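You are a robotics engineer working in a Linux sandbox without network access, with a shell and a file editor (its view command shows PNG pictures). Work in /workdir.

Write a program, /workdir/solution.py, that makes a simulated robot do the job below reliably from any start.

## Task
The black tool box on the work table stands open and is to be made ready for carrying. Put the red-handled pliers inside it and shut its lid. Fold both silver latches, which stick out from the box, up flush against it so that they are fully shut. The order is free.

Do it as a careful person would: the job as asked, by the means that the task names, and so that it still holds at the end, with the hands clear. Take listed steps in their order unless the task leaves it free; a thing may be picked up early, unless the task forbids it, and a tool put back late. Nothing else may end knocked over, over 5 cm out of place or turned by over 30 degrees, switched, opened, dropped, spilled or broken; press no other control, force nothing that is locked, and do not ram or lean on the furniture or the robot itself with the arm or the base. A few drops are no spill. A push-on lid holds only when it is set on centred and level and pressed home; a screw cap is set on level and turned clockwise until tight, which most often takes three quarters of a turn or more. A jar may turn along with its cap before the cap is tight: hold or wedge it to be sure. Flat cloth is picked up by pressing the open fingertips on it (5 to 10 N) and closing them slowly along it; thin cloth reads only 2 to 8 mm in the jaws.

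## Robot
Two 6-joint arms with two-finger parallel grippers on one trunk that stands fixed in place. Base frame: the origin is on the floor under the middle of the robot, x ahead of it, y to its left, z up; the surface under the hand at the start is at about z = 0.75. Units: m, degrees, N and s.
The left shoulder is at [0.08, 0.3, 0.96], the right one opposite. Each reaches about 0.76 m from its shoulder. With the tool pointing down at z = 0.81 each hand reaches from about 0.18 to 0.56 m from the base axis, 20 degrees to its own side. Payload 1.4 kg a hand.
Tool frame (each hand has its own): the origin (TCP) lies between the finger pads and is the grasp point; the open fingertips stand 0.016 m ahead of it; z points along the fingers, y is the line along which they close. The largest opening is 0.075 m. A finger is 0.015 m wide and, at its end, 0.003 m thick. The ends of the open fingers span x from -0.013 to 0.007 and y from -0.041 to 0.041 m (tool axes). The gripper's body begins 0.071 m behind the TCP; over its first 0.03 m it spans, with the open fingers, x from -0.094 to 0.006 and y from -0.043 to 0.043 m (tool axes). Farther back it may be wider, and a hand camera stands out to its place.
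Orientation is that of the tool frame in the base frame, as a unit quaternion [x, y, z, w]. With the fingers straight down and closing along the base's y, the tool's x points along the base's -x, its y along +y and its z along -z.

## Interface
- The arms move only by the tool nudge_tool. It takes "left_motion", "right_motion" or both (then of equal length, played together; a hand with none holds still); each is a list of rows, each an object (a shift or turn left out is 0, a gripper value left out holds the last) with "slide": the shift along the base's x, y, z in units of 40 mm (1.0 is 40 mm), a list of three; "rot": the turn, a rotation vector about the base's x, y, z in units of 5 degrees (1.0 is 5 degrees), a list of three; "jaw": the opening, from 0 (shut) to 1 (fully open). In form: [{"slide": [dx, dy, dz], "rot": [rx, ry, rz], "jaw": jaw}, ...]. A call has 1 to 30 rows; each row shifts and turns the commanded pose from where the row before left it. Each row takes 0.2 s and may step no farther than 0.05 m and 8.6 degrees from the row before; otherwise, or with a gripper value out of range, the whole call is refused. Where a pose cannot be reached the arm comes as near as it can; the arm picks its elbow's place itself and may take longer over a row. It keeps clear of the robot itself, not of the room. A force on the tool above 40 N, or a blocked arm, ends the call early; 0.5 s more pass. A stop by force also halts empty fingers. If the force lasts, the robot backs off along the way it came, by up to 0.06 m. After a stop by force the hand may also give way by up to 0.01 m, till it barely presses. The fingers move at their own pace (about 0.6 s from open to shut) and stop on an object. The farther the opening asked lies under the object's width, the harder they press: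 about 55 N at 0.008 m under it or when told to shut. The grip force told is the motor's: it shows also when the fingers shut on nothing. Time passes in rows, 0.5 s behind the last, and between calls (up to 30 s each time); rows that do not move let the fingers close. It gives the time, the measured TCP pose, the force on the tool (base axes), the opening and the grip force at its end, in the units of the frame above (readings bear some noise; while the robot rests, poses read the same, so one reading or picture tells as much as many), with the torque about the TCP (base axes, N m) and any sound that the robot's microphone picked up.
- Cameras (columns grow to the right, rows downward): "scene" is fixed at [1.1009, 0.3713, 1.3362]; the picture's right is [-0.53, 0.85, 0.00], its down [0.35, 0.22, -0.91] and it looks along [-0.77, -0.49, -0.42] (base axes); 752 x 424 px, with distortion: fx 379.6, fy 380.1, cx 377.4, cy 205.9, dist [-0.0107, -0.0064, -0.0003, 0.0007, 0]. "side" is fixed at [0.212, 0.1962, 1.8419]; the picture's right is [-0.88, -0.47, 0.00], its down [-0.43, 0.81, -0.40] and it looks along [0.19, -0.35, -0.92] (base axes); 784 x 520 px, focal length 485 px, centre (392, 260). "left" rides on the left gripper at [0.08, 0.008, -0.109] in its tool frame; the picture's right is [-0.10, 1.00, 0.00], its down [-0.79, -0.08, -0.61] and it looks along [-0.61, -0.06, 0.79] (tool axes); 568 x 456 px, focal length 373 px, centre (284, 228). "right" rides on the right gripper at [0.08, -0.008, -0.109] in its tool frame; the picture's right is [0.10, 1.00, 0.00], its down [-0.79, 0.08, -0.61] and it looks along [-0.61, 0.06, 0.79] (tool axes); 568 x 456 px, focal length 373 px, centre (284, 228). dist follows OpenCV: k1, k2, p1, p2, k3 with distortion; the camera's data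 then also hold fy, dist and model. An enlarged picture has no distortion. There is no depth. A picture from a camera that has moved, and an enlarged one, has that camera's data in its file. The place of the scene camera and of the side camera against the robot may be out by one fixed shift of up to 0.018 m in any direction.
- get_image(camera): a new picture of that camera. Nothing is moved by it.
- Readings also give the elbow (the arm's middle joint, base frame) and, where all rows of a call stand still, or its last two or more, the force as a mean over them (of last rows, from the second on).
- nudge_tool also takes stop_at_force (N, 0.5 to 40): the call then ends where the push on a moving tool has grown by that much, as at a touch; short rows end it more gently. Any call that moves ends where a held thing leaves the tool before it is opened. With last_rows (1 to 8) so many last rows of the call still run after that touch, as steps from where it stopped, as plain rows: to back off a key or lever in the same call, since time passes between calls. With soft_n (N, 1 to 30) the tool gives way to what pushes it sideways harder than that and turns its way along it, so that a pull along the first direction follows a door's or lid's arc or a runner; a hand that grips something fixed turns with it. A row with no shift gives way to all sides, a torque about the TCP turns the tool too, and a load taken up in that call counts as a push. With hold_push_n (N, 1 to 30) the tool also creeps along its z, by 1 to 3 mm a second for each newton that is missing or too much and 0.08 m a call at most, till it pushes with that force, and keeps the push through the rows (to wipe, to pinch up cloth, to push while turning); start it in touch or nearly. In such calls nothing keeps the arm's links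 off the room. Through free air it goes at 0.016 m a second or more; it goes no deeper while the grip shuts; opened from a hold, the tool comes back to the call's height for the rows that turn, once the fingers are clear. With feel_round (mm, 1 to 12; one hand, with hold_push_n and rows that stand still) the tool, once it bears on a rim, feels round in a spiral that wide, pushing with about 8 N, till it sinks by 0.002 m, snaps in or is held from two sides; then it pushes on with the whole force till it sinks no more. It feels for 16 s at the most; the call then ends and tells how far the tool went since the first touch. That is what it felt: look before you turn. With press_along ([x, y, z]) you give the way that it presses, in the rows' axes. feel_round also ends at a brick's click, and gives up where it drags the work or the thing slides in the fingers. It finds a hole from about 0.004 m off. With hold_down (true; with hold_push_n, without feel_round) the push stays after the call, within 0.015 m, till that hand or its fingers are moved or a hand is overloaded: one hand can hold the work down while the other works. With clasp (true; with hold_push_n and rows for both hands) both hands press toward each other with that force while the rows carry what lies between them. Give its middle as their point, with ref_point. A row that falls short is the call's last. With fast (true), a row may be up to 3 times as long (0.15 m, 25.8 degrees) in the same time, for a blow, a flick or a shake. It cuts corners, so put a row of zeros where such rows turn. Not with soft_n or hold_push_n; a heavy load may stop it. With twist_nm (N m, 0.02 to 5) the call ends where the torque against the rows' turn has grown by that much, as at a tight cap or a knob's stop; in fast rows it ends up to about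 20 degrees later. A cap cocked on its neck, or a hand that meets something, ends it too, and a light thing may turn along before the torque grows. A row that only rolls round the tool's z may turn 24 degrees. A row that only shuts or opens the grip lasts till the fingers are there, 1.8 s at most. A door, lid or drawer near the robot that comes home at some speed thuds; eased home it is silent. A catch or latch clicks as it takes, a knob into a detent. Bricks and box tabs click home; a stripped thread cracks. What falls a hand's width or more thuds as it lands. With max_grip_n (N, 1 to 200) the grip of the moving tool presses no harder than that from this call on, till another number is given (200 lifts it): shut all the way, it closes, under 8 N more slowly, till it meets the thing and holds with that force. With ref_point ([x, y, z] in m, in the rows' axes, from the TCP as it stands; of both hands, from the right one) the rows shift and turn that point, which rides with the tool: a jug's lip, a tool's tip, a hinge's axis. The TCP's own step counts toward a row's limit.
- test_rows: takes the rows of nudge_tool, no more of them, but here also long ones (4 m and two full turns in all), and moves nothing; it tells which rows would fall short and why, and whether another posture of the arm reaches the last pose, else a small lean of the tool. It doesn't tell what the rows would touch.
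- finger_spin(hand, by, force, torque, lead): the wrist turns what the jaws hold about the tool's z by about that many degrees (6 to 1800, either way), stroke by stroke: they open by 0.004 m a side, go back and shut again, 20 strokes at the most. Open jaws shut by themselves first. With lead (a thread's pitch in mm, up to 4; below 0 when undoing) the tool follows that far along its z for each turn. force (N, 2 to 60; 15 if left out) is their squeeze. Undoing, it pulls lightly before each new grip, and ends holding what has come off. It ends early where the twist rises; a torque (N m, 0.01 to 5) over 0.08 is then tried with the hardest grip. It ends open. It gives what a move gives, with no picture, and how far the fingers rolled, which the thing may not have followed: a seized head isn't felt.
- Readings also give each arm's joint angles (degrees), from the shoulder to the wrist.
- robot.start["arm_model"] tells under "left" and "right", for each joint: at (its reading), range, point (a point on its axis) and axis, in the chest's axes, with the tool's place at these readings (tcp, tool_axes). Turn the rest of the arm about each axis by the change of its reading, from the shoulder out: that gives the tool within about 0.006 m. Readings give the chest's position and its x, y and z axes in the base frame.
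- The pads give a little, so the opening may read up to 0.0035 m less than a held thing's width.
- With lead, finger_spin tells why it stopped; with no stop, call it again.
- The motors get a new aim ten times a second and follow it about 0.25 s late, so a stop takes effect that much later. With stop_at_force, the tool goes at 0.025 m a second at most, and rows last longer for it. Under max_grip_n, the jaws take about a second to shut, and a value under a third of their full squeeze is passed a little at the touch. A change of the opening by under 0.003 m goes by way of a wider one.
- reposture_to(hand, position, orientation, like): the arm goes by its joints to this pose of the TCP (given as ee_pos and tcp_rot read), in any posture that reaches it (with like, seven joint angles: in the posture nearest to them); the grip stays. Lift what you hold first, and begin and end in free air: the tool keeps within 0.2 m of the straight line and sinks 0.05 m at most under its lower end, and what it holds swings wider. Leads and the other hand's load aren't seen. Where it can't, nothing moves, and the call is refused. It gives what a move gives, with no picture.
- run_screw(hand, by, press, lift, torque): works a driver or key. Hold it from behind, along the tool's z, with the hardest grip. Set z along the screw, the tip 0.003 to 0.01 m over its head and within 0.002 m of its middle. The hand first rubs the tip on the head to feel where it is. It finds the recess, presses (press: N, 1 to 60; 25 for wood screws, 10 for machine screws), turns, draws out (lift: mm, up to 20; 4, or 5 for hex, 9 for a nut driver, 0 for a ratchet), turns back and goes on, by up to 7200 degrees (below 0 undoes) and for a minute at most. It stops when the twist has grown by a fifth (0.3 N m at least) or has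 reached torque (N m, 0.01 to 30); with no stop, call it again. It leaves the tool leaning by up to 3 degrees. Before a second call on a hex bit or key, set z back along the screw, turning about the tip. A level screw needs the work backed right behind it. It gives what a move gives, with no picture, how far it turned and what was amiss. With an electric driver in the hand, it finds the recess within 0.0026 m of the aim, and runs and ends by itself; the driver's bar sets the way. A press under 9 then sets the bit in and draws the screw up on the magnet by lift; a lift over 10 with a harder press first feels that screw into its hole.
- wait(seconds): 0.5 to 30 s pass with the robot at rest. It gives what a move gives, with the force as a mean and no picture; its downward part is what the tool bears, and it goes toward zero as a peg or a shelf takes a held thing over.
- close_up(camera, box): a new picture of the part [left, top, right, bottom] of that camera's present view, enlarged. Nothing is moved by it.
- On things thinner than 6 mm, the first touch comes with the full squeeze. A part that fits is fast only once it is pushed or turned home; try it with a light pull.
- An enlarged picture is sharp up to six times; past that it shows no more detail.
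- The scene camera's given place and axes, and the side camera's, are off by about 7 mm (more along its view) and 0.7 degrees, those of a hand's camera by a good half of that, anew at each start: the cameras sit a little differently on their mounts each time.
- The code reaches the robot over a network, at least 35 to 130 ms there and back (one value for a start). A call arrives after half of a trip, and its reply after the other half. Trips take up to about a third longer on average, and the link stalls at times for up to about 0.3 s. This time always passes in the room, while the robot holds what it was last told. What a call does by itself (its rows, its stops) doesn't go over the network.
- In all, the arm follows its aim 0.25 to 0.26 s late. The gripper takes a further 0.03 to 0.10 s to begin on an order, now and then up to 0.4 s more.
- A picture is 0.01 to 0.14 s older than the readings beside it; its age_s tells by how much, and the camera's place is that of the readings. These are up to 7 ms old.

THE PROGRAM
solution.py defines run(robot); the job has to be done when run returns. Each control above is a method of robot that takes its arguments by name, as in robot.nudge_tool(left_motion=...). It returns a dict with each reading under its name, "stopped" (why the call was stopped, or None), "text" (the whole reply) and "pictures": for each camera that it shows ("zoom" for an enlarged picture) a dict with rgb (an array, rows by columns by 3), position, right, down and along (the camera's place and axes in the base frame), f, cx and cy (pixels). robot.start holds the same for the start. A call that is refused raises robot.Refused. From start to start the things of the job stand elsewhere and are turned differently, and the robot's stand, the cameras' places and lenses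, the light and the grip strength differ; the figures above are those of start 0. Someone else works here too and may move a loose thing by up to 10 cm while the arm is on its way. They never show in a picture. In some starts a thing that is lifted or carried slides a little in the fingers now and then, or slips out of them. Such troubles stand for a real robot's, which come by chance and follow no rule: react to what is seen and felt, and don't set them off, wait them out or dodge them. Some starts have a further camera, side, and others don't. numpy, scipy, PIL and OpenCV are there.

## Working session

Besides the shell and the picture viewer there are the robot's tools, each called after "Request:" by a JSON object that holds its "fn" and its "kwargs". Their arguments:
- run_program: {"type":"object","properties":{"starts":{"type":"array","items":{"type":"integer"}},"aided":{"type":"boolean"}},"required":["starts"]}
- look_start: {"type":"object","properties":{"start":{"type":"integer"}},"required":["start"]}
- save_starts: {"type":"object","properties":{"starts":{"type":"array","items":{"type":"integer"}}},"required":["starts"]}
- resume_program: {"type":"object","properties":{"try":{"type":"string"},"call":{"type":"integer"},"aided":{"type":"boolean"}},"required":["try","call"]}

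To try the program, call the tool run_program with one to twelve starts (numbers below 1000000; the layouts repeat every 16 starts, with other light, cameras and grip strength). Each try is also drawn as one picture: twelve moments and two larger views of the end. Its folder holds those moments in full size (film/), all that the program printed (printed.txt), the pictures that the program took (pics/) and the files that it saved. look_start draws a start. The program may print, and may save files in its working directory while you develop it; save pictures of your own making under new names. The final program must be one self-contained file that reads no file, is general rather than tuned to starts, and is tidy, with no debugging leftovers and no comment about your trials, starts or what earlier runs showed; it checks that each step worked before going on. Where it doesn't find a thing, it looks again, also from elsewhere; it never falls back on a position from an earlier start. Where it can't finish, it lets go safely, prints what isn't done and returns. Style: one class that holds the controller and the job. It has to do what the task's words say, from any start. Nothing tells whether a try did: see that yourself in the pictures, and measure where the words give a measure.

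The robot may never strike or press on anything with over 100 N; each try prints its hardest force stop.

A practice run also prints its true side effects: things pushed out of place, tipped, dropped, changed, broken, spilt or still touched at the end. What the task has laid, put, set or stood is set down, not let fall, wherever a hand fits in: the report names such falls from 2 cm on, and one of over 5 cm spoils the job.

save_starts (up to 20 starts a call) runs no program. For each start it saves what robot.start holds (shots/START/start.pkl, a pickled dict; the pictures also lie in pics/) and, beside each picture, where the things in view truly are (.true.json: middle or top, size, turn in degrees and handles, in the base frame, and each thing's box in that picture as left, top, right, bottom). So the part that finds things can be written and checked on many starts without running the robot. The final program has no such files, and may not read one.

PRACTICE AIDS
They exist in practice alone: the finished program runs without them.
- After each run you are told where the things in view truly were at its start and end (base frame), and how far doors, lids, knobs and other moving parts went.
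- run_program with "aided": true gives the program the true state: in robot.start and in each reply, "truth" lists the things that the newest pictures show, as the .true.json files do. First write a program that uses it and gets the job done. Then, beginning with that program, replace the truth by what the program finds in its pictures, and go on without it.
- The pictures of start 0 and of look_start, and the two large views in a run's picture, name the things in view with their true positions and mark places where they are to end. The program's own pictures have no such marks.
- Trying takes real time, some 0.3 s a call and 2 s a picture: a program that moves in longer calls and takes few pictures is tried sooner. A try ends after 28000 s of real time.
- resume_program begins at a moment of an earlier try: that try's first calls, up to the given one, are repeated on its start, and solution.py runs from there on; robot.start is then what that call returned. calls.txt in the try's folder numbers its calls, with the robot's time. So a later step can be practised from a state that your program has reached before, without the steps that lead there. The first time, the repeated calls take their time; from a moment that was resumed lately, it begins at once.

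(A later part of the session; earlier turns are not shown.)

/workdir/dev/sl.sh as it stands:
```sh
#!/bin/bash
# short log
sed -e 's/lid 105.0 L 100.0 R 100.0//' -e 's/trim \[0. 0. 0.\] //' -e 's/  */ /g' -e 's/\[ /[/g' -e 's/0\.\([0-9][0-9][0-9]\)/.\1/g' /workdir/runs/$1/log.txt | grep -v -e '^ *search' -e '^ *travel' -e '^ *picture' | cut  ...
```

Request:
{"fn": "run_program", "kwargs": {"starts": [210,216,217,218,219], "aided": true}}

```text
start 210: the program ran to its end; ended at 308 s after 130 calls; force stops 0; side effects: none; picture: runs/020_start210/film.png
truly, at the start (base frame, m): pliers middle [0.334, -0.149, 0.758], turned -129.0 degrees; tool box top [0.622, 0.07, 0.76], turned -135.0 degrees; tool box lid middle [0.742, -0.059, 0.975], turned to 105.0 degrees (shut 0.0, open 105.0); left catch middle [0.607, 0.236, 0.841], turned to 100.0 degrees (shut 0.0, open 100.0); right catch middle [0.452, 0.081, 0.835], turned to 100.0 degrees (shut 0.0, open 100.0); screw middle [0.537, -0.221, 0.821], turned -135.0 degrees; chair seat middle [0.538, -0.492, 0.79], turned -135.0 degrees; tool box middle [0.621, 0.069, 0.82], turned -135.0 degrees; flat screwdriver middle [0.336, -0.679, 0.764], turned -39.0 degrees; screw tray middle [0.771, -0.207, 0.77], turned -135.0 degrees
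truly, at the end (base frame, m): tool box lid middle [0.615, 0.072, 0.921], turned to -0.0 degrees (shut 0.0, open 105.0); left catch middle [0.612, 0.23, 0.872], turned to 0.1 degrees (shut 0.0, open 100.0); right catch middle [0.458, 0.074, 0.869], turned to 0.0 degrees (shut 0.0, open 100.0); chair seat middle [0.538, -0.492, 0.79], turned -135.0 degrees; flat screwdriver middle [0.336, -0.679, 0.764], turned -39.0 degrees; screw middle [0.622, -0.316, 0.821], turned -135.0 degrees; gas lift column middle [0.221, -0.834, 1.078], slid to 0.1 (shut 0.0, open 0.1); tension knob middle [0.159, -0.78, 0.846], turned to 720.0 degrees (shut 0.0, open 2160.0); screw middle [0.71, -0.404, 0.821], turned -135.0 degrees; rocking housing middle [0.201, -0.816, 0.809], turned to -0.0 degrees (shut 0.0, open 12.0)
truly, parts that move: tool box lid turns from 0 (shut) to 105 (open) degrees: 105 at the start, -0 to 105 on the way, -0 at the end; left catch turns from 0 (shut) to 100 (open) degrees: 100 at the start, 0.1 to 100 on the way, 0.1 at the end; right catch turns from 0 (shut) to 100 (open) degrees: 100 at the start, 0 to 100 on the way, 0 at the end; tension knob turns from 0 (shut) to 2160 (open) degrees: 720 at the start, 720 to 720 on the way, 720 at the end; gas lift column slides from 0 (shut) to 100 (open) mm: 100 at the start, 100 to 100 on the way, 100 at the end; rocking housing turns from 0 (shut) to 12 (open) degrees: -0 at the start, -0 to -0 on the way, -0 at the end
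Trying again: right hand: stopped in row 22 (right hand): the arm was blocked; the commanded pose is now the measured one.
Trying again: right hand: stopped in row 12 (right hand): the arm was blocked; the commanded pose is now the measured one.
Done: the pliers are in the box, and its lid and both latches are shut.
t 308.1 cpu 117

start 216: the program ran to its end; ended at 408 s after 203 calls; force stops 0; side effects: none; picture: runs/020_start216/film.png
truly, at the start (base frame, m): pliers middle [0.39, -0.197, 0.758], turned -108.0 degrees; tool box top [0.658, 0.034, 0.76], turned -135.0 degrees; tool box lid middle [0.778, -0.095, 0.975], turned to 105.0 degrees (shut 0.0, open 105.0); left catch middle [0.642, 0.201, 0.841], turned to 100.0 degrees (shut 0.0, open 100.0); right catch middle [0.487, 0.045, 0.835], turned to 100.0 degrees (shut 0.0, open 100.0); screw middle [0.573, -0.256, 0.821], turned -135.0 degrees; chair seat middle [0.573, -0.527, 0.79], turned -135.0 degrees; screw middle [0.749, -0.227, 0.769], turned 156.0 degrees; tool box middle [0.656, 0.033, 0.82], turned -135.0 degrees; washer middle [0.766, -0.319, 0.751], turned -135.0 degrees; screw middle [0.767, -0.232, 0.771], turned -19.0 degrees; screw middle [0.776, -0.241, 0.77], turned -131.0 degrees; flat screwdriver middle [0.372, -0.714, 0.764], turned -39.0 degrees; screw middle [0.779, -0.216, 0.767], turned 75.0 degrees; screw middle [0.785, -0.235, 0.771], turned -158.0 degrees; screw middle [0.793, -0.283, 0.766], turned -138.0 degrees
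truly, at the end (base frame, m): tool box lid middle [0.65, 0.037, 0.921], turned to -0.0 degrees (shut 0.0, open 105.0); left catch middle [0.648, 0.195, 0.872], turned to 0.1 degrees (shut 0.0, open 100.0); right catch middle [0.493, 0.039, 0.869], turned to 0.0 degrees (shut 0.0, open 100.0); flat screwdriver middle [0.372, -0.714, 0.764], turned -39.0 degrees; chair seat middle [0.573, -0.527, 0.79], turned -135.0 degrees; tension knob middle [0.195, -0.815, 0.846], turned to 720.0 degrees (shut 0.0, open 2160.0); screw middle [0.658, -0.351, 0.821], turned -135.0 degrees; rocking housing middle [0.236, -0.852, 0.809], turned to -0.0 degrees (shut 0.0, open 12.0)
truly, parts that move: tool box lid turns from 0 (shut) to 105 (open) degrees: 105 at the start, -0 to 105 on the way, -0 at the end; left catch turns from 0 (shut) to 100 (open) degrees: 100 at the start, 0.1 to 100 on the way, 0.1 at the end; right catch turns from 0 (shut) to 100 (open) degrees: 100 at the start, 0 to 100 on the way, 0 at the end; tension knob turns from 0 (shut) to 2160 (open) degrees: 720 at the start, 720 to 720 on the way, 720 at the end; rocking housing turns from 0 (shut) to 12 (open) degrees: -0 at the start, -0 to -0 on the way, -0 at the end
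Done: the pliers are in the box, and its lid and both latches are shut.
t 408.4 cpu 127

start 217: the program ran to its end; ended at 364 s after 161 calls; force stops 0; side effects: none; picture: runs/020_start217/film.png
truly, at the start (base frame, m): pliers middle [0.394, -0.191, 0.758], turned -128.0 degrees; tool box top [0.622, 0.07, 0.76], turned -135.0 degrees; tool box lid middle [0.742, -0.059, 0.975], turned to 105.0 degrees (shut 0.0, open 105.0); left catch middle [0.607, 0.236, 0.841], turned to 100.0 degrees (shut 0.0, open 100.0); right catch middle [0.452, 0.081, 0.835], turned to 100.0 degrees (shut 0.0, open 100.0); screw middle [0.537, -0.221, 0.821], turned -135.0 degrees; chair seat middle [0.538, -0.492, 0.79], turned -135.0 degrees; tool box middle [0.621, 0.069, 0.82], turned -135.0 degrees; screw middle [0.71, -0.404, 0.821], turned -135.0 degrees; screw middle [0.713, -0.192, 0.769], turned 156.0 degrees; washer middle [0.731, -0.283, 0.751], turned -135.0 degrees; screw middle [0.732, -0.197, 0.771], turned -19.0 degrees; screw middle [0.74, -0.206, 0.77], turned -131.0 degrees; screw middle [0.757, -0.247, 0.766], turned -138.0 degrees; screw middle [0.744, -0.181, 0.767], turned 75.0 degrees; screw middle [0.749, -0.2, 0.771], turned -158.0 degrees
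truly, at the end (base frame, m): tool box lid middle [0.615, 0.072, 0.921], turned to -0.0 degrees (shut 0.0, open 105.0); left catch middle [0.612, 0.231, 0.872], turned to 0.1 degrees (shut 0.0, open 100.0); right catch middle [0.458, 0.074, 0.869], turned to 0.0 degrees (shut 0.0, open 100.0); flat screwdriver middle [0.336, -0.679, 0.764], turned -39.0 degrees; chair seat middle [0.538, -0.492, 0.79], turned -135.0 degrees; screw middle [0.537, -0.221, 0.821], turned -135.0 degrees; screw middle [0.622, -0.316, 0.821], turned -135.0 degrees; tilt mechanism middle [0.209, -0.823, 0.773], turned -131.0 degrees
truly, parts that move: tool box lid turns from 0 (shut) to 105 (open) degrees: 105 at the start, -0 to 105 on the way, -0 at the end; left catch turns from 0 (shut) to 100 (open) degrees: 100 at the start, 0.1 to 100 on the way, 0.1 at the end; right catch turns from 0 (shut) to 100 (open) degrees: 100 at the start, 0 to 100 on the way, 0 at the end
Trying again: something lies too close beside the pliers.
Done: the pliers are in the box, and its lid and both latches are shut.
t 364.4 cpu 126

start 218: the program ran to its end; ended at 250 s after 109 calls; force stops 0; side effects: none; picture: runs/020_start218/film.png
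truly, at the start (base frame, m): pliers middle [0.299, -0.111, 0.758], turned -103.0 degrees; tool box top [0.587, 0.034, 0.76], turned -135.0 degrees; tool box lid middle [0.707, -0.095, 0.975], turned to 105.0 degrees (shut 0.0, open 105.0); left catch middle [0.572, 0.201, 0.841], turned to 100.0 degrees (shut 0.0, open 100.0); right catch middle [0.417, 0.045, 0.835], turned to 100.0 degrees (shut 0.0, open 100.0); screw middle [0.502, -0.256, 0.821], turned -135.0 degrees; chair seat middle [0.502, -0.527, 0.79], turned -135.0 degrees; screw middle [0.678, -0.227, 0.769], turned 156.0 degrees; screw middle [0.684, -0.224, 0.766], turned -90.0 degrees; screw middle [0.696, -0.232, 0.771], turned -19.0 degrees; screw middle [0.705, -0.241, 0.77], turned -131.0 degrees; tool box middle [0.585, 0.033, 0.82], turned -135.0 degrees; washer middle [0.703, -0.216, 0.763], turned -75.0 degrees; screw middle [0.708, -0.216, 0.767], turned 75.0 degrees; screw middle [0.714, -0.235, 0.771], turned -158.0 degrees; screw middle [0.723, -0.26, 0.769], turned 87.0 degrees
truly, at the end (base frame, m): tool box lid middle [0.579, 0.037, 0.921], turned to -0.0 degrees (shut 0.0, open 105.0); left catch middle [0.577, 0.196, 0.872], turned to 0.1 degrees (shut 0.0, open 100.0); right catch middle [0.422, 0.04, 0.869], turned to 0.0 degrees (shut 0.0, open 100.0); chair seat middle [0.502, -0.527, 0.79], turned -135.0 degrees; flat screwdriver middle [0.301, -0.714, 0.764], turned -39.0 degrees; screw middle [0.502, -0.256, 0.821], turned -135.0 degrees; screw middle [0.587, -0.351, 0.821], turned -135.0 degrees; tension knob middle [0.124, -0.815, 0.846], turned to 720.0 degrees (shut 0.0, open 2160.0); gas lift column middle [0.185, -0.869, 1.078], slid to 0.1 (shut 0.0, open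 0.1)
truly, parts that move: tool box lid turns from 0 (shut) to 105 (open) degrees: 105 at the start, -0 to 105 on the way, -0 at the end; left catch turns from 0 (shut) to 100 (open) degrees: 100 at the start, 0.1 to 100 on the way, 0.1 at the end; right catch turns from 0 (shut) to 100 (open) degrees: 100 at the start, 0 to 100 on the way, 0 at the end; tension knob turns from 0 (shut) to 2160 (open) degrees: 720 at the start, 720 to 720 on the way, 720 at the end; gas lift column slides from 0 (shut) to 100 (open) mm: 100 at the start, 100 to 100 on the way, 100 at the end
Done: the pliers are in the box, and its lid and both latches are shut.
t 250.3 cpu 86

start 219: the program ran to its end; ended at 269 s after 116 calls; force stops 0; side effects: none; picture: runs/020_start219/film.png
truly, at the start (base frame, m): pliers middle [0.239, -0.085, 0.758], turned 3.0 degrees; tool box top [0.552, 0.07, 0.76], turned -135.0 degrees; tool box lid middle [0.672, -0.059, 0.975], turned to 105.0 degrees (shut 0.0, open 105.0); left catch middle [0.536, 0.236, 0.841], turned to 100.0 degrees (shut 0.0, open 100.0); right catch middle [0.381, 0.081, 0.835], turned to 100.0 degrees (shut 0.0, open 100.0); screw middle [0.551, -0.316, 0.821], turned -135.0 degrees; chair seat middle [0.467, -0.492, 0.79], turned -135.0 degrees; tool box middle [0.55, 0.069, 0.82], turned -135.0 degrees; screw middle [0.643, -0.192, 0.769], turned 156.0 degrees; washer middle [0.66, -0.283, 0.751], turned -135.0 degrees; screw middle [0.649, -0.189, 0.766], turned -90.0 degrees; screw middle [0.661, -0.197, 0.771], turned -19.0 degrees; screw middle [0.67, -0.206, 0.77], turned -131.0 degrees; screw middle [0.687, -0.247, 0.766], turned -138.0 degrees; screw middle [0.688, -0.225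, 0.769], turned 87.0 degrees; washer middle [0.668, -0.18, 0.763], turned -75.0 degrees
truly, at the end (base frame, m): tool box lid middle [0.544, 0.073, 0.921], turned to -0.0 degrees (shut 0.0, open 105.0); left catch middle [0.542, 0.231, 0.872], turned to 0.1 degrees (shut 0.0, open 100.0); right catch middle [0.387, 0.074, 0.869], turned to 0.0 degrees (shut 0.0, open 100.0); chair seat middle [0.467, -0.492, 0.79], turned -135.0 degrees; flat screwdriver middle [0.266, -0.679, 0.764], turned -39.0 degrees; screw middle [0.467, -0.221, 0.821], turned -135.0 degrees; screw middle [0.551, -0.316, 0.821], turned -135.0 degrees; screw middle [0.639, -0.404, 0.821], turned -135.0 degrees; gas lift column middle [0.15, -0.834, 1.078], slid to 0.1 (shut 0.0, open 0.1); tension knob middle [0.089, -0.78, 0.846], turned to 720.0 degrees (shut 0.0, open 2160.0); rocking housing middle [0.13, -0.816, 0.809], turned to -0.0 degrees (shut 0.0, open 12.0)
truly, parts that move: tool box lid turns from 0 (shut) to 105 (open) degrees: 105 at the start, -0 to 105 on the way, -0 at the end; left catch turns from 0 (shut) to 100 (open) degrees: 100 at the start, 0.1 to 100 on the way, 0.1 at the end; right catch turns from 0 (shut) to 100 (open) degrees: 100 at the start, 0 to 100 on the way, 0 at the end; gas lift column slides from 0 (shut) to 100 (open) mm: 100 at the start, 100 to 100 on the way, 100 at the end; tension knob turns from 0 (shut) to 2160 (open) degrees: 720 at the start, 720 to 720 on the way, 720 at the end; rocking housing turns from 0 (shut) to 12 (open) degrees: -0 at the start, -0 to -0 on the way, -0 at the end
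Done: the pliers are in the box, and its lid and both latches are shut.
t 268.9 cpu 91
```

```bash
cd /workdir; grep -n -B14 -A10 "blocked" runs/020_start210/log.txt | grep -v '!!' | cut -c1-230 | head -90
```

```text
82-      observe side False q 0.90 n [1352. 1461.   56.   60.] ang [  0.  105.   97.   96.3] box [0.598 0.079 0.761] [  1.9   0.  -45.7] 
83-      observe scene False q 0.89 n [1375. 1380.   75.   57.] ang [  0.  105.   99.5  97.5] box [0.598 0.08  0.762] [  1.9   0.  -45.5] 
84-    search (2.21, 'right', [[37.0, 43.0, 60.0, 15.0, 8.0, -24.0], [37.0, 72.0, 43.0, 23.0, 8.0, -24.0]])
85-    travel ['right']
86-      r t96.2 n19 tip [ 0.026 -0.005  0.226] err [ -3.  -6. -19.] [-1.6  2.8 -0.5] trim [0. 0. 0.] F [4.9, 2.3, 1.7] T [-0.02, 0.11, -0.01] w 0.0514   | lid 105.0 L 100.0 R 100.0 box [0.621, 0.069, 0.82] pl [0.623, 0.031, 0.97]
87-    picture #10 right
88-    observe right False None box [0.598 0.08  0.762] [  1.9   0.  -45.5] [-0.   1.4  0.2  7.9 -1.4 -1.4]
89-    find_box []
90-      picture #11 side
91-      picture #12 scene
92-      observe side False q 0.91 n [1006. 1386.   56.   60.] ang [  0.  105.   99.1  99.4] box [0.598 0.08  0.761] [  1.9   0.1 -45.5] 
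93-      observe scene False q 0.85 n [1345. 1311.   75.   57.] ang [  0.  105.  100.   98.4] box [0.598 0.08  0.762] [  1.9   0.1 -45.5] 
94-    settle ['right']
95-      r t101.6 n2 tip [0.025 0.003 0.241] err [ -3.  -6. -17.] [-1.4  2.3 -0.3] trim [ 4.  6. 14.] F [-8.1, -6.1, -5.0] T [0.09, -0.12, -0.02] w 0.0514   | lid 105.0 L 100.0 R 100.0 box [0.621, 0.069, 0.82] pl [0.628, 0.036, 0.
96:    r t107.2 n22 tip [ 0.016 -0.012  0.017] err [-11. -11. -25.] [-2.4  4.   0.1] trim [0. 0. 0.] F [1.9, 1.0, -0.4] T [-0.05, 0.08, -0.02] w 0.0514 stopped in row 22 (right hand): the arm was blocked; the commanded pose is now
99-draw_back []
100-  back_off ['left']
101-  back_off ['right']
102-    r t108.6 n4 tip [ 0.008 -0.043  0.028] err [ -4.  -5. -22.] [-1.8  2.4  0.3] trim [0. 0. 0.] F [12.6, 9.0, -2.2] T [-0.06, 0.12, 0.03] w 0.0514   | lid 105.0 L 100.0 R 100.0 box [0.621, 0.069, 0.82] pl [0.605, 0.032, 0.825
103-    r t110.2 n5 tip [ 0.007 -0.046  0.05 ] err [ -2.  -1. -18.] [-0.7  1.   0.1] trim [0. 0. 0.] F [-3.6, -3.8, -5.0] T [0.09, -0.11, -0.03] w 0.0514   | lid 105.0 L 100.0 R 100.0 box [0.621, 0.069, 0.82] pl [0.58, 0.016, 0.80
104-    r t111.6 n4 tip [ 0.008 -0.045  0.091] err [ 0. -1.  0.] [ 0.3 -0.3  0. ] trim [0. 0. 0.] F [-8.5, -6.6, -3.9] T [0.06, -0.14, -0.05] w 0.0514   | lid 105.0 L 100.0 R 100.0 box [0.621, 0.069, 0.82] pl [0.578, 0.014, 0.846]
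105-    r t113.0 n4 tip [ 0.008 -0.046  0.127] err [-1. -2. -4.] [-0.4  0.5 -0.1] trim [0. 0. 0.] F [-24.2, -18.9, -9.0] T [0.11, -0.14, 0.04] w 0.0514   | lid 105.0 L 100.0 R 100.0 box [0.621, 0.069, 0.82] pl [0.553, -0.003, 0.85
106-    r t114.3 n4 tip [ 0.002 -0.071  0.14 ] err [ -1.  -4. -22.] [-1.8  2.1  0. ] trim [0. 0. 0.] F [13.3, 10.1, 1.2] T [-0.07, 0.05, -0.01] w 0.0514   | lid 105.0 L 100.0 R 100.0 box [0.621, 0.069, 0.82] pl [0.552, -0.003, 0.8
107-    r t116.0 n5 tip [-0.005 -0.09   0.165] err [  1.  -0. -11.] [-0.5  1.   0.3] trim [0. 0. 0.] F [9.0, 7.7, 0.2] T [0.0, 0.02, 0.06] w 0.0514   | lid 105.0 L 100.0 R 100.0 box [0.621, 0.069, 0.82] pl [0.538, -0.009, 0.919] -
108-find_box []
109-  picture #13 side
110-  picture #14 scene
111-  angle lid 105.0 [333, 223, 93, 4, -37, -85, -124, -142, -128, -135, -114, -96, -52, -28, -57, -99, -147, -22, 57, 139, 115, 155, 177, 164, 85, 37, 62, 202, 223, 362, 222, 144, 232, 385, 521, 576, 637, 613, 628, 839, 1112, 13
112-  observe side False q 0.91 n [1108. 1453.   56.   60.] ang [  0. 105.  99.  99.] box [0.598 0.08  0.761] [  1.9   0.2 -45.4] 
113-  observe scene False q 0.90 n [1334. 1379.   75.   57.] ang [  0. 105. 100.  98.] box [0.598 0.08  0.761] [  1.9   0.2 -45.4] 
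114-stow_pliers []
115-  set_down ['right']
116-    find_box []
117-      picture #15 side
118-      picture #16 scene
119-      observe side False q 0.91 n [1104. 1453.   56.   60.] ang [  0.  105.   98.7  98.1] box [0.598 0.08  0.761] [  1.9   0.2 -45.4] 
120-      observe scene False q 0.90 n [1339. 1380.   75.   57.] ang [  0.  105.  100.   97.7] box [0.598 0.08  0.761] [  1.9   0.2 -45.4] 
121-    search (2.14, 'right', [[39.0, 40.0, 74.0, -3.0, 21.0, -33.0], [38.0, 73.0, 47.0, 11.0, 20.0, -33.0]])
122-    travel ['right']
123:      r t130.5 n12 tip [ 0.039 -0.012  0.203] err [  1.  -1. -44.] [-3.6  5.5  0.8] trim [0. 0. 0.] F [-1.2, -2.9, -1.7] T [0.03, 0.01, -0.06] w 0.0514 stopped in row 12 (right hand): the arm was blocked; the commanded pose is
127-draw_back []
128-  back_off ['left']
129-  back_off ['right']
130-find_box []
131-  picture #17 side
132-  picture #18 scene
133-  angle lid 105.0 [356, 262, 158, 78, 16, -42, -45, -57, -85, -107, -103, -68, -25, 6, -22, -65, -93, 25, 82, 136, 95, 167, 179, 198, 173, 105, 84, 189, 242, 383, 210, 167, 277, 410, 578, 643, 658, 616, 632, 816, 1082, 1341, 1
134-  observe side False q 0.90 n [1081. 1452.   56.   60.] ang [  0.  105.   98.   99.2] box [0.598 0.08  0.761] [  1.8   0.2 -45.4] 
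135-  observe scene False q 0.85 n [1306. 1323.   75.   57.] ang [  0.  105.  100.   98.4] box [0.598 0.08  0.761] [  1.9   0.2 -45.5] 
136-stow_pliers []
```

```bash
cd /workdir; dev/sl.sh 020_start216 210 | grep -v "n1 tip" | cut -c1-170 | awk '/shut_lid/{exit} {print}' | grep -v "observe" | sed -n 5,90p
```

```text
find_box []
stow_pliers []
 find_pliers []
 spot side score 0.74 shown 1.00 at [.406 -.201 0.77 ] -107.8 spread 1 raised .000
 inspect_pliers ['right']
 r t17.4 n9 tip [-.043 -.451 .175] err [-0. -1. 2.] [-0.6 -0.6 0.1] F [2.8, -1.4, 1.9] T [-0.03, 0.03, 0.09] w .075 | box [.656, .033, 0.82] pl [0.39, -.197, .758] -108.0
 spot right score 0.90 shown 1.00 at [.385 -.194 0.77 ] -101.0 spread 0 raised .000
 pick_up []
 sight_box ['right']
 r t52.8 n29 tip [.037 -.281 .256] err [-2. -1. -10.] [-0.2 1.6 -0.3] F [2.6, 0.0, -1.3] T [0.02, 0.15, -0.04] w .075 | box [.656, .033, 0.82] pl [0.39, -.197, .758] -108
 inspect_pliers ['right']
 r t56.3 n7 tip [.026 -.451 .157] err [5. 4. 2.] [-0.1 -1.2 -0. ] F [-0.7, 0.0, 1.9] T [-0.06, -0.05, -0.1] w .075 | box [.656, .033, 0.82] pl [0.39, -.197, .758] -108.0 
 spot right score 0.94 shown 1.00 at [0.4 -.188 .765] -107.8 spread 0 raised .000
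 seize ['right']
 r t61.4 n6 tip [-.023 -.342 .139] err [0. -2. 4.] [-0.2 -0.5 -0.2] F [-2.7, -0.4, 1.2] T [-0.06, 0.01, -0.08] w .075 | box [.656, .033, 0.82] pl [0.39, -.197, .758] -108
 r t62.3 n2 tip [-.023 -.342 .101] err [1. -1. 5.] [-0.1 -0.5 0. ] F [-0.7, 0.1, 2.6] T [-0.07, 0.09, -0.03] w .075 | box [.656, .033, 0.82] pl [0.39, -.197, .758] -108.0
 sink ['right']
 spot right score 0.93 shown 0.88 at [.401 -.184 .765] -108.3 spread 0 raised .000
 settle ['right']
 sink ['right']
 touch_down ['right']
 spot right score 0.85 shown 1.00 at [.404 -.175 .761] -108.5 spread 2 raised -.003
 spot right score 0.87 shown 1.00 at [.402 -.181 .765] -108.4 spread 0 raised .000
 r t77.8 n4 tip [-.026 -.347 .019] err [-4. -1. -6.] [-0.2 0.8 -0.1] trim [-1. 0. -3.] F [-1.3, -1.0, -2.0] T [0.06, -0.06, 0.07] w .075 | box [.656, .033, 0.82] pl [0.39
 settle ['right']
 r t79.0 n3 tip [-0.04 -.324 0.03 ] err [-3. 0. -5.] [0.3 0.4 0.3] trim [4. 12. 6.] F [-2.2, -0.5, -1.9] T [0.07, -0.04, 0.07] w .075 | box [.656, .033, 0.82] pl [0.39, -
 sink ['right']
 touch_down ['right']
 spot right score 0.84 shown 0.99 at [.404 -.174 .761] -108.7 spread 2 raised -.003
 spot right score 0.87 shown 0.97 at [.402 -.181 .765] -108.5 spread 0 raised .000
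 r t91.9 n4 tip [-.032 -.332 .002] err [1. 3. 12.] [1. 0.1 -0.3] trim [-1. -1. 4.] F [-2.6, -1.8, 8.4] T [0.04, 0.12, 0.01] w .0519 | box [.656, .033, 0.82] pl [.388, -.1
 lift_out ['right']
 r t98.3 n18 tip [-.034 -0.33 .194] err [-4. -1. -13.] [-0.7 2. 0.1] trim [-1. -1. 4.] F [-0.2, -0.6, -4.9] T [0.02, -0.05, 0.04] w .0519 | box [.656, .033, 0.82] pl [.38
 set_down ['right']
 find_box []
 r t109.8 n24 tip [.038 -.019 .229] err [-7. -4. -21.] [-1.9 3.7 0.6] F [-10.7, -7.8, -4.3] T [-0.05, 0.06, 0.07] w .0512 | box [.656, .033, 0.82] pl [.651, -.022, .975] 
 find_box []
 settle ['right']
 r t115.7 n2 tip [.041 -0.01 .248] err [-4. -2. -19.] [-1.4 2.8 0.5] trim [6. 3. 17.] F [-15.7, -10.3, -7.3] T [0.07, -0.07, -0.01] w .0512 | box [.656, .033, 0.82] pl [.
 r t120.8 n22 tip [.028 -0. .036] err [-7. -4. -14.] [-1.4 2.8 0.3] trim [6. 3. 17.] F [-14.8, -10.4, 0.0] T [0.07, -0.04, 0.0] w .0512 | box [.656, .033, 0.82] pl [0.66,
 let_go ['right']
 touch_down ['right']
 r t133.0 n4 tip [.035 .018 0.03 ] err [10. 5. 31.] [1.4 -3.2 -0.4] trim [6. 3. 17.] F [-2.5, -2.1, 4.8] T [-0.05, 0.06, 0.01] w .0692 | box [.656, .033, 0.82] pl [.682, 
 r t136.5 n15 tip [.039 -.003 .251] err [-1. 5. -16.] [-0.7 1.3 -0.1] trim [6. 3. 17.] F [8.5, 5.8, 0.4] T [-0.01, 0.06, -0.01] w .0692 | box [.656, .033, 0.82] pl [.682,
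stow_pliers []
 find_pliers []
 r t143.3 n30 tip [.087 -.606 .248] err [2. 3. -1.] [-0.3 -0.1 0.4] F [2.6, -2.2, 1.4] T [-0.08, 0.0, 0.04] w .0692 | box [.656, .033, 0.82] pl [.682, .004, .768] -126.0 
 inspect_pliers ['left']
 l t146.5 n12 tip [-.208 -.126 .386] err [1. 1. -0.] [0.4 -0.1 0.2] F [-7.2, 1.7, -7.1] T [0.04, -0.04, 0.05] w .075 | box [.656, .033, 0.82] pl [.682, .004, .768] -126.0
 spot left score 0.59 shown 1.00 at [.689 .007 .772] -126.1 spread 0 raised .000
 l t151.6 n6 tip [-.158 -.141 .289] err [-0. 3. 2.] [0. -0.9 -0.1] F [-5.7, 1.6, -3.2] T [0.05, -0.07, 0.01] w .075 | box [.656, .033, 0.82] pl [.682, .004, .768] -126.0 
 spot left score 0.70 shown 1.00 at [.687 .005 .772] -126.1 spread 0 raised .000
```

```bash
cd /workdir; grep -n -E " (96.2|101.6|107.2|130.5) s" runs/020_start210/calls.txt; ls runs/020_start210/film; sed -n 136,175p runs/020_start210/log.txt | grep -v "picture\|observe" | cut -c1-235; cat > solution.py <<'E'
def run(robot):
    print(robot.start["text"])
E
```

```text
36:36 96.2 s nudge_tool
37:37 96.2 s get_image
40:40 101.6 s nudge_tool
41:41 107.2 s nudge_tool
52:52 130.5 s nudge_tool
53:53 130.5 s get_image
00_0s.png
01_19s.png
02_73s.png
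03_85s.png
04_107s.png
05_130s.png
06_143s.png
07_173s.png
08_216s.png
09_233s.png
10_284s.png
11_308s.png
stow_pliers []
  set_down ['right']
    find_box []
    search (2.26, 'right', [[37.0, 45.0, 53.0, 25.0, 3.0, -33.0], [36.0, 72.0, 45.0, 22.0, 2.0, -34.0]])
    travel ['right']
      r t143.2 n6 tip [0.015 0.001 0.244] err [-2.  2.  2.] [ 0.4  0.2 -0.4] trim [0. 0. 0.] F [-7.5, -4.7, -5.2] T [0.06, -0.11, -0.01] w 0.0514   | lid 105.0 L 100.0 R 100.0 box [0.621, 0.069, 0.82] pl [0.619, 0.043, 0.99] -115.0 til
    find_box []
    settle ['right']
    r t153.5 n22 tip [ 0.021 -0.003  0.032] err [-5.  1.  7.] [ 0.9 -0.  -0.6] trim [0. 0. 0.] F [-11.6, -8.7, -1.2] T [0.11, -0.1, -0.03] w 0.0514   | lid 105.0 L 100.0 R 100.0 box [0.621, 0.069, 0.82] pl [0.621, 0.037, 0.786] -117.0 
    let_go ['right']
      touch_down ['right']
        r t154.3 n1 tip [ 0.021 -0.005  0.025] err [-6.  1.  4.] [ 0.6  0.4 -0.6] trim [0. 0. 0.] F [-6.0, -3.7, -1.8] T [0.04, 0.01, -0.07] w 0.0514   | lid 105.0 L 100.0 R 100.0 box [0.621, 0.069, 0.82] pl [0.62, 0.035, 0.779] -117.0
        r t155.0 n1 tip [ 0.021 -0.004  0.025] err [-5.  1.  8.] [ 0.9  0.1 -0.7] trim [0. 0. 0.] F [-7.3, -4.0, -1.2] T [0.05, 0.01, -0.05] w 0.0514   | lid 105.0 L 100.0 R 100.0 box [0.621, 0.069, 0.82] pl [0.621, 0.036, 0.78] -117.0
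        r t155.8 n1 tip [ 0.022 -0.003  0.022] err [-4.  2. 10.] [ 1.  -0.1 -0.7] trim [0. 0. 0.] F [0.3, 1.0, 0.4] T [-0.02, 0.04, -0.05] w 0.0514   | lid 105.0 L 100.0 R 100.0 box [0.621, 0.069, 0.82] pl [0.622, 0.036, 0.777] -117.0 
        r t156.6 n1 tip [ 0.022 -0.004  0.018] err [-4.  1.  9.] [ 0.9  0.1 -0.7] trim [0. 0. 0.] F [-6.2, -4.9, 0.7] T [-0.01, 0.09, -0.06] w 0.0514   | lid 105.0 L 100.0 R 100.0 box [0.621, 0.069, 0.82] pl [0.621, 0.036, 0.773] -117.
        r t157.5 n1 tip [ 0.022 -0.001  0.018] err [-3.  2. 13.] [ 1.3 -0.4 -0.6] trim [0. 0. 0.] F [-3.9, -2.1, 1.5] T [-0.03, 0.13, -0.05] w 0.0514   | lid 105.0 L 100.0 R 100.0 box [0.621, 0.069, 0.82] pl [0.624, 0.037, 0.773] -117.
        r t158.3 n1 tip [0.022 0.    0.017] err [-2.  3. 17.] [ 1.5 -0.7 -0.7] trim [0. 0. 0.] F [-1.8, -1.2, 2.2] T [-0.05, 0.11, -0.03] w 0.0514   | lid 105.0 L 100.0 R 100.0 box [0.621, 0.069, 0.82] pl [0.625, 0.038, 0.773] -117.0 t
        r t159.0 n1 tip [0.022 0.002 0.017] err [-1.  4. 21.] [ 1.9 -1.2 -0.7] trim [0. 0. 0.] F [-5.2, -1.9, 2.5] T [-0.04, 0.23, -0.03] w 0.0514   | lid 105.0 L 100.0 R 100.0 box [0.621, 0.069, 0.82] pl [0.627, 0.039, 0.773] -117.0 t
        r t159.8 n1 tip [0.023 0.004 0.017] err [ 1.  5. 25.] [ 2.1 -1.5 -0.5] trim [0. 0. 0.] F [0.2, 1.6, 2.5] T [-0.05, 0.17, -0.06] w 0.0514   | lid 105.0 L 100.0 R 100.0 box [0.621, 0.069, 0.82] pl [0.628, 0.04, 0.773] -116.0 tilt
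        r t160.6 n1 tip [0.023 0.004 0.017] err [ 1.  5. 29.] [ 2.2 -1.8 -0.7] trim [0. 0. 0.] F [-8.1, -4.5, 3.3] T [-0.11, 0.24, -0.04] w 0.0514   | lid 105.0 L 100.0 R 100.0 box [0.621, 0.069, 0.82] pl [0.629, 0.041, 0.773] -116.0 t
      r t162.2 n4 tip [0.027 0.01  0.021] err [ 7.  5. 34.] [ 2.9 -3.4 -1.1] trim [0. 0. 0.] F [2.2, 2.3, 3.3] T [-0.11, 0.3, 0.0] w 0.0691   | lid 105.0 L 100.0 R 100.0 box [0.621, 0.069, 0.82] pl [0.634, 0.04, 0.768] -118.0 tilt 1
    r t165.9 n16 tip [0.02  0.009 0.247] err [7. 3. 4.] [ 0.9 -1.1 -0.5] trim [0. 0. 0.] F [1.7, 2.2, 0.0] T [-0.07, -0.03, 0.01] w 0.0693   | lid 105.0 L 100.0 R 100.0 box [0.621, 0.069, 0.82] pl [0.634, 0.04, 0.768] -118.0 tilt 1
stow_pliers []
  find_pliers []
    travel ['right']
      r t172.7 n30 tip [ 0.234 -0.516  0.306] err [97. 12. 63.] [ -9.3 -14.5   5.3] trim [0. 0. 0.] F [6.5, -0.6, 5.2] T [0.01, -0.02, -0.02] w 0.0693   | lid 105.0 L 100.0 R 100.0 box [0.621, 0.069, 0.82] pl [0.634, 0.04, 0.768] -118.
      r t174.2 n4 tip [ 0.171 -0.587  0.269] err [ 7.  2. 16.] [-2.8 -1.  -1.1] trim [0. 0. 0.] F [2.1, 0.5, -0.2] T [-0.07, -0.01, 0.01] w 0.0693   | lid 105.0 L 100.0 R 100.0 box [0.621, 0.069, 0.82] pl [0.634, 0.04, 0.768] -118.0 ti
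    inspect_pliers ['left']
      travel ['left']
        l t180.8 n30 tip [-0.18  -0.018  0.298] err [-3. -1. -0.] [-0.3 -0.1 -0. ] trim [0. 0. 0.] F [1.8, -0.2, 0.7] T [-0.04, -0.02, 0.04] w 0.075   | lid 105.0 L 100.0 R 100.0 box [0.621, 0.069, 0.82] pl [0.634, 0.04, 0.768] -118.0 
```

Request:
{"fn": "resume_program", "kwargs": {"try": "runs/020_start210", "call": 41}}

```text
start 210: the program ran to its end; ended at 107 s after 0 calls; force stops 0; side effects: pliers is still touched; pliers/arm is still touched; tool box is still touched; picture: runs/021_start210/film.png
truly, at the start (base frame, m): pliers middle [0.334, -0.149, 0.758], turned -129.0 degrees; tool box top [0.622, 0.07, 0.76], turned -135.0 degrees; tool box lid middle [0.742, -0.059, 0.975], turned to 105.0 degrees (shut 0.0, open 105.0); left catch middle [0.607, 0.236, 0.841], turned to 100.0 degrees (shut 0.0, open 100.0); right catch middle [0.452, 0.081, 0.835], turned to 100.0 degrees (shut 0.0, open 100.0); screw middle [0.537, -0.221, 0.821], turned -135.0 degrees; chair seat middle [0.538, -0.492, 0.79], turned -135.0 degrees; tool box middle [0.621, 0.069, 0.82], turned -135.0 degrees; flat screwdriver middle [0.336, -0.679, 0.764], turned -39.0 degrees; screw tray middle [0.771, -0.207, 0.77], turned -135.0 degrees
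truly, at the end (base frame, m): pliers middle [0.599, 0.026, 0.772], turned -127.0 degrees; tool box top [0.622, 0.07, 0.76], turned -135.0 degrees; tool box lid middle [0.742, -0.059, 0.975], turned to 105.0 degrees (shut 0.0, open 105.0); left catch middle [0.607, 0.236, 0.841], turned to 100.0 degrees (shut 0.0, open 100.0); right catch middle [0.452, 0.081, 0.835], turned to 100.0 degrees (shut 0.0, open 100.0); tool box middle [0.621, 0.069, 0.82], turned -135.0 degrees; screw tray middle [0.771, -0.207, 0.77], turned -135.0 degrees
truly, parts that move: tool box lid turns from 0 (shut) to 105 (open) degrees: 105 at the start, 105 to 105 on the way, 105 at the end; left catch turns from 0 (shut) to 100 (open) degrees: 100 at the start, 100 to 100 on the way, 100 at the end; right catch turns from 0 (shut) to 100 (open) degrees: 100 at the start, 100 to 100 on the way, 100 at the end; tension knob turns from 0 (shut) to 2160 (open) degrees: 720 at the start, 720 to 720 on the way, 720 at the end; gas lift column slides from 0 (shut) to 100 (open) mm: 100 at the start, 100 to 100 on the way, 100 at the end; rocking housing turns from 0 (shut) to 12 (open) degrees: -0 at the start, -0 to -0 on the way, -0 at the end
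time_s: 107.2
left_ee_pos: [0.2791, 0.4532, 1.0096]
left_tcp_rot: [-0.297, 0.946, 0.038, 0.122]
left_force: [0.2, -0.5, -0.9]
left_ft_torque: [-0.02, 0.02, 0.01]
left_grip_width: 0.075
left_gripper_force: 0.0
left_joint angles: [-35.0, -4.7, 0.0, 101.6, 68.4, 90.0, -0.2]
left_elbow: [0.0589, 0.2991, 1.2231]
right_ee_pos: [0.6173, 0.0703, 0.8232]
right_tcp_rot: [-0.426, 0.811, -0.018, 0.4]
right_force: [1.6, 1.6, -1.1]
right_ft_torque: [-0.03, 0.04, -0.03]
right_grip_width: 0.0514
right_gripper_force: 50.5
right_joint angles: [37.2, 73.6, 0.0, 34.5, 25.3, 98.7, -22.0]
right_elbow: [0.278, -0.135, 1.034]
right joints allow a turn about the tool's z of: [140.0, -90.0]
chest position: [0.0001, -0.0001, 0.9602]
chest axes: [[1.0, 0.0, 0.0], [0.0, 1.0, 0.0], [0.0, 0.0, 1.0]]
stops so far: 1
stopped in row 22 (right hand): the arm was blocked; the commanded pose is now the measured one
```

Request:
{"fn": "resume_program", "kwargs": {"try": "runs/020_start210", "call": 52}}

```text
start 210: the program ran to its end; ended at 130 s after 0 calls; force stops 0; side effects: pliers is still touched; pliers/arm is still touched; picture: runs/022_start210/film.png
truly, at the start (base frame, m): pliers middle [0.334, -0.149, 0.758], turned -129.0 degrees; tool box top [0.622, 0.07, 0.76], turned -135.0 degrees; tool box lid middle [0.742, -0.059, 0.975], turned to 105.0 degrees (shut 0.0, open 105.0); left catch middle [0.607, 0.236, 0.841], turned to 100.0 degrees (shut 0.0, open 100.0); right catch middle [0.452, 0.081, 0.835], turned to 100.0 degrees (shut 0.0, open 100.0); screw middle [0.537, -0.221, 0.821], turned -135.0 degrees; chair seat middle [0.538, -0.492, 0.79], turned -135.0 degrees; tool box middle [0.621, 0.069, 0.82], turned -135.0 degrees; flat screwdriver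 middle [0.336, -0.679, 0.764], turned -39.0 degrees; screw tray middle [0.771, -0.207, 0.77], turned -135.0 degrees
truly, at the end (base frame, m): pliers middle [0.633, 0.019, 0.946], turned -123.0 degrees; tool box top [0.622, 0.07, 0.76], turned -135.0 degrees; tool box lid middle [0.742, -0.059, 0.975], turned to 105.0 degrees (shut 0.0, open 105.0); left catch middle [0.607, 0.236, 0.841], turned to 100.0 degrees (shut 0.0, open 100.0); right catch middle [0.452, 0.081, 0.835], turned to 100.0 degrees (shut 0.0, open 100.0); tool box middle [0.621, 0.069, 0.82], turned -135.0 degrees; screw tray middle [0.771, -0.207, 0.77], turned -135.0 degrees
truly, parts that move: tool box lid turns from 0 (shut) to 105 (open) degrees: 105 at the start, 105 to 105 on the way, 105 at the end; left catch turns from 0 (shut) to 100 (open) degrees: 100 at the start, 100 to 100 on the way, 100 at the end; right catch turns from 0 (shut) to 100 (open) degrees: 100 at the start, 100 to 100 on the way, 100 at the end
time_s: 130.5
left_ee_pos: [0.2791, 0.4532, 1.0097]
left_tcp_rot: [-0.297, 0.946, 0.039, 0.123]
left_force: [0.4, -0.3, -0.8]
left_ft_torque: [-0.03, 0.03, 0.01]
left_grip_width: 0.075
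left_gripper_force: 0.0
left_joint angles: [-35.0, -4.7, 0.0, 101.6, 68.4, 90.0, -0.2]
left_elbow: [0.0589, 0.2991, 1.2231]
right_ee_pos: [0.6114, 0.0394, 1.0111]
right_tcp_rot: [-0.367, 0.709, -0.112, 0.592]
right_force: [-1.1, -0.9, -2.4]
right_ft_torque: [0.05, -0.03, -0.01]
right_grip_width: 0.0514
right_gripper_force: 50.4
right_joint angles: [38.9, 41.4, 0.0, 72.8, -7.1, 111.3, -31.6]
right_elbow: [0.211, -0.178, 1.158]
right joints allow a turn about the tool's z of: [150.0, -80.0]
chest position: [0.0002, -0.0001, 0.9602]
chest axes: [[1.0, 0.0, -0.0001], [0.0, 1.0, 0.0], [0.0001, 0.0, 1.0]]
stops so far: 2
stopped in row 12 (right hand): the arm was blocked; the commanded pose is now the measured one
```

```bash
cd /workdir; python -c "
import cv2,numpy as np
a=[cv2.imread(f'runs/020_start210/film/{n}.png') for n in ('04_107s','05_130s')]
print(a[0].shape);cv2.imwrite('v/a.jpg',np.hstack([cv2.resize(x[20:330,130:560],None,fx=2,fy=2) for x in a]))"
```

```text
(400, 640, 3)
```

View /workdir/v/a.jpg

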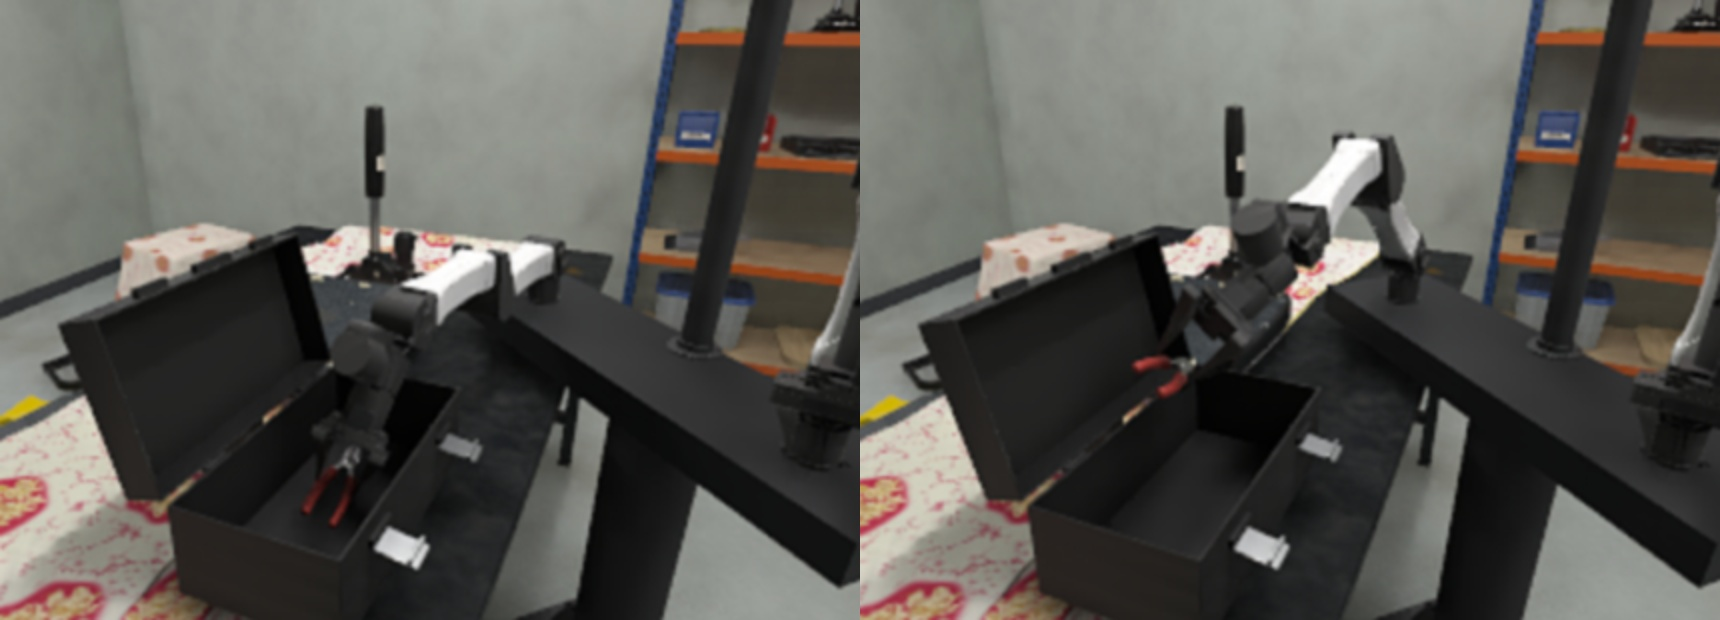

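```bash
cd /workdir; cat > solution.py <<'E'
import numpy as np
def run(robot):
    r=robot.start
    def show(t,r): print(t,r['time_s'],r['right_ee_pos'],r['right_tcp_rot'],r['right_force'],r['right_joint angles'],r['right_grip_width'],r['stopped'])
    show('start',r)
    r=robot.nudge_tool(right_motion=[{}]*3); show('still',r)
    p=list(np.add(r['right_ee_pos'],(0,0,0.044))); q=r['right_tcp_rot']
    r=robot.reposture_to(hand='right',position=p,orientation=q,like=r['right_joint angles']); show('repost %s'%np.round(p,4),r); print(r['text'][-300:])
    r=robot.nudge_tool(right_motion=[{}]*3); show('still',r)
    r=robot.nudge_tool(right_motion=[{'slide':[-0.5,-0.5,0.1]}]*9); show('back (-.18,-.18,.036)',r)
    p=r['right_ee_pos'];q=r['right_tcp_rot']
    r=robot.reposture_to(hand='right',position=p,orientation=q,like=r['right_joint angles']); show('repost same',r); print(r['text'][-300:])
    r=robot.nudge_tool(right_motion=[{}]*3); show('still',r)
E
```

```text
(no output)
```

Request:
{"fn": "resume_program", "kwargs": {"try": "runs/020_start210", "call": 52}}

```text
start 210: the program ran to its end; ended at 139 s after 6 calls; force stops 0; side effects: pliers is still touched; pliers/arm is still touched; picture: runs/023_start210/film.png
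truly, at the start (base frame, m): pliers middle [0.334, -0.149, 0.758], turned -129.0 degrees; tool box top [0.622, 0.07, 0.76], turned -135.0 degrees; tool box lid middle [0.742, -0.059, 0.975], turned to 105.0 degrees (shut 0.0, open 105.0); left catch middle [0.607, 0.236, 0.841], turned to 100.0 degrees (shut 0.0, open 100.0); right catch middle [0.452, 0.081, 0.835], turned to 100.0 degrees (shut 0.0, open 100.0); screw middle [0.537, -0.221, 0.821], turned -135.0 degrees; chair seat middle [0.538, -0.492, 0.79], turned -135.0 degrees; tool box middle [0.621, 0.069, 0.82], turned -135.0 degrees; flat screwdriver middle [0.336, -0.679, 0.764], turned -39.0 degrees; screw tray middle [0.771, -0.207, 0.77], turned -135.0 degrees
truly, at the end (base frame, m): pliers middle [0.435, -0.163, 0.993], turned -125.0 degrees; tool box top [0.622, 0.07, 0.76], turned -135.0 degrees; tool box lid middle [0.742, -0.059, 0.975], turned to 105.0 degrees (shut 0.0, open 105.0); left catch middle [0.607, 0.236, 0.841], turned to 100.0 degrees (shut 0.0, open 100.0); right catch middle [0.452, 0.081, 0.835], turned to 100.0 degrees (shut 0.0, open 100.0); tool box middle [0.621, 0.069, 0.82], turned -135.0 degrees; chair seat middle [0.538, -0.492, 0.79], turned -135.0 degrees; screw tray middle [0.771, -0.207, 0.77], turned -135.0 degrees
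truly, parts that move: tool box lid turns from 0 (shut) to 105 (open) degrees: 105 at the start, 105 to 105 on the way, 105 at the end; left catch turns from 0 (shut) to 100 (open) degrees: 100 at the start, 100 to 100 on the way, 100 at the end; right catch turns from 0 (shut) to 100 (open) degrees: 100 at the start, 100 to 100 on the way, 100 at the end
start 130.5 [0.6114, 0.0394, 1.0111] [-0.367, 0.709, -0.112, 0.592] [-1.1, -0.9, -2.4] [38.9, 41.4, 0.0, 72.8, -7.1, 111.3, -31.6] 0.0514 stopped in row 12 (right hand): the arm was blocked; the commanded pose is now the measured one
still 132.2 [0.6082, 0.0372, 1.0002] [-0.375, 0.718, -0.112, 0.575] [-0.6, -0.2, -0.7] [38.8, 41.6, 0.0, 73.1, -5.1, 111.1, -31.4] 0.0514 stopped in row 3 (right hand): the arm was blocked; the commanded pose is now the measured one
repost [0.6082 0.0372 1.0442] 133.0 [0.6034, 0.0344, 1.0202] [-0.391, 0.731, -0.113, 0.548] [-8.0, -6.6, -5.1] [38.8, 41.0, 0.0, 66.4, 6.1, 110.7, -31.0] 0.0514 None
torque: [0.05, -0.1, 0.04]
right_grip_width: 0.0514
right_gripper_force: 51.1
right_joint angles: [38.8, 41.0, 0.0, 66.4, 6.1, 110.7, -31.0]
right_elbow: [0.211, -0.1789, 1.1589]
chest position: [0.0001, -0.0001, 0.9602]
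chest axes: [[1.0, 0.0, 0.0], [0.0, 1.0, 0.0], [0.0, 0.0, 1.0]]
stops so far: 3
still 134.2 [0.6039, 0.0343, 1.0227] [-0.389, 0.73, -0.114, 0.55] [-2.8, -3.7, -3.6] [38.8, 41.0, 0.0, 66.0, 6.3, 110.7, -31.1] 0.0514 None
back (-.18,-.18,.036) 136.6 [0.4265, -0.1437, 1.0633] [-0.384, 0.732, -0.11, 0.553] [4.3, 4.5, -1.0] [32.7, -16.5, 0.0, 126.9, 1.8, 105.2, -32.8] 0.0514 None
repost same 137.4 [0.422, -0.1454, 1.0527] [-0.39, 0.741, -0.109, 0.536] [-3.0, -2.1, -3.9] [32.8, -16.4, 0.0, 127.4, 3.5, 105.1, -32.5] 0.0514 None
e: [0.09, -0.17, -0.04]
right_grip_width: 0.0514
right_gripper_force: 51.4
right_joint angles: [32.8, -16.4, 0.0, 127.4, 3.5, 105.1, -32.5]
right_elbow: [0.0141, -0.3291, 1.2132]
chest position: [0.0001, -0.0001, 0.9602]
chest axes: [[1.0, 0.0, 0.0], [0.0, 1.0, 0.0], [0.0, 0.0, 1.0]]
stops so far: 3
still 138.6 [0.422, -0.1454, 1.0525] [-0.39, 0.741, -0.109, 0.536] [-2.0, -0.9, -2.7] [32.8, -16.4, 0.0, 127.5, 3.5, 105.1, -32.5] 0.0514 None
```

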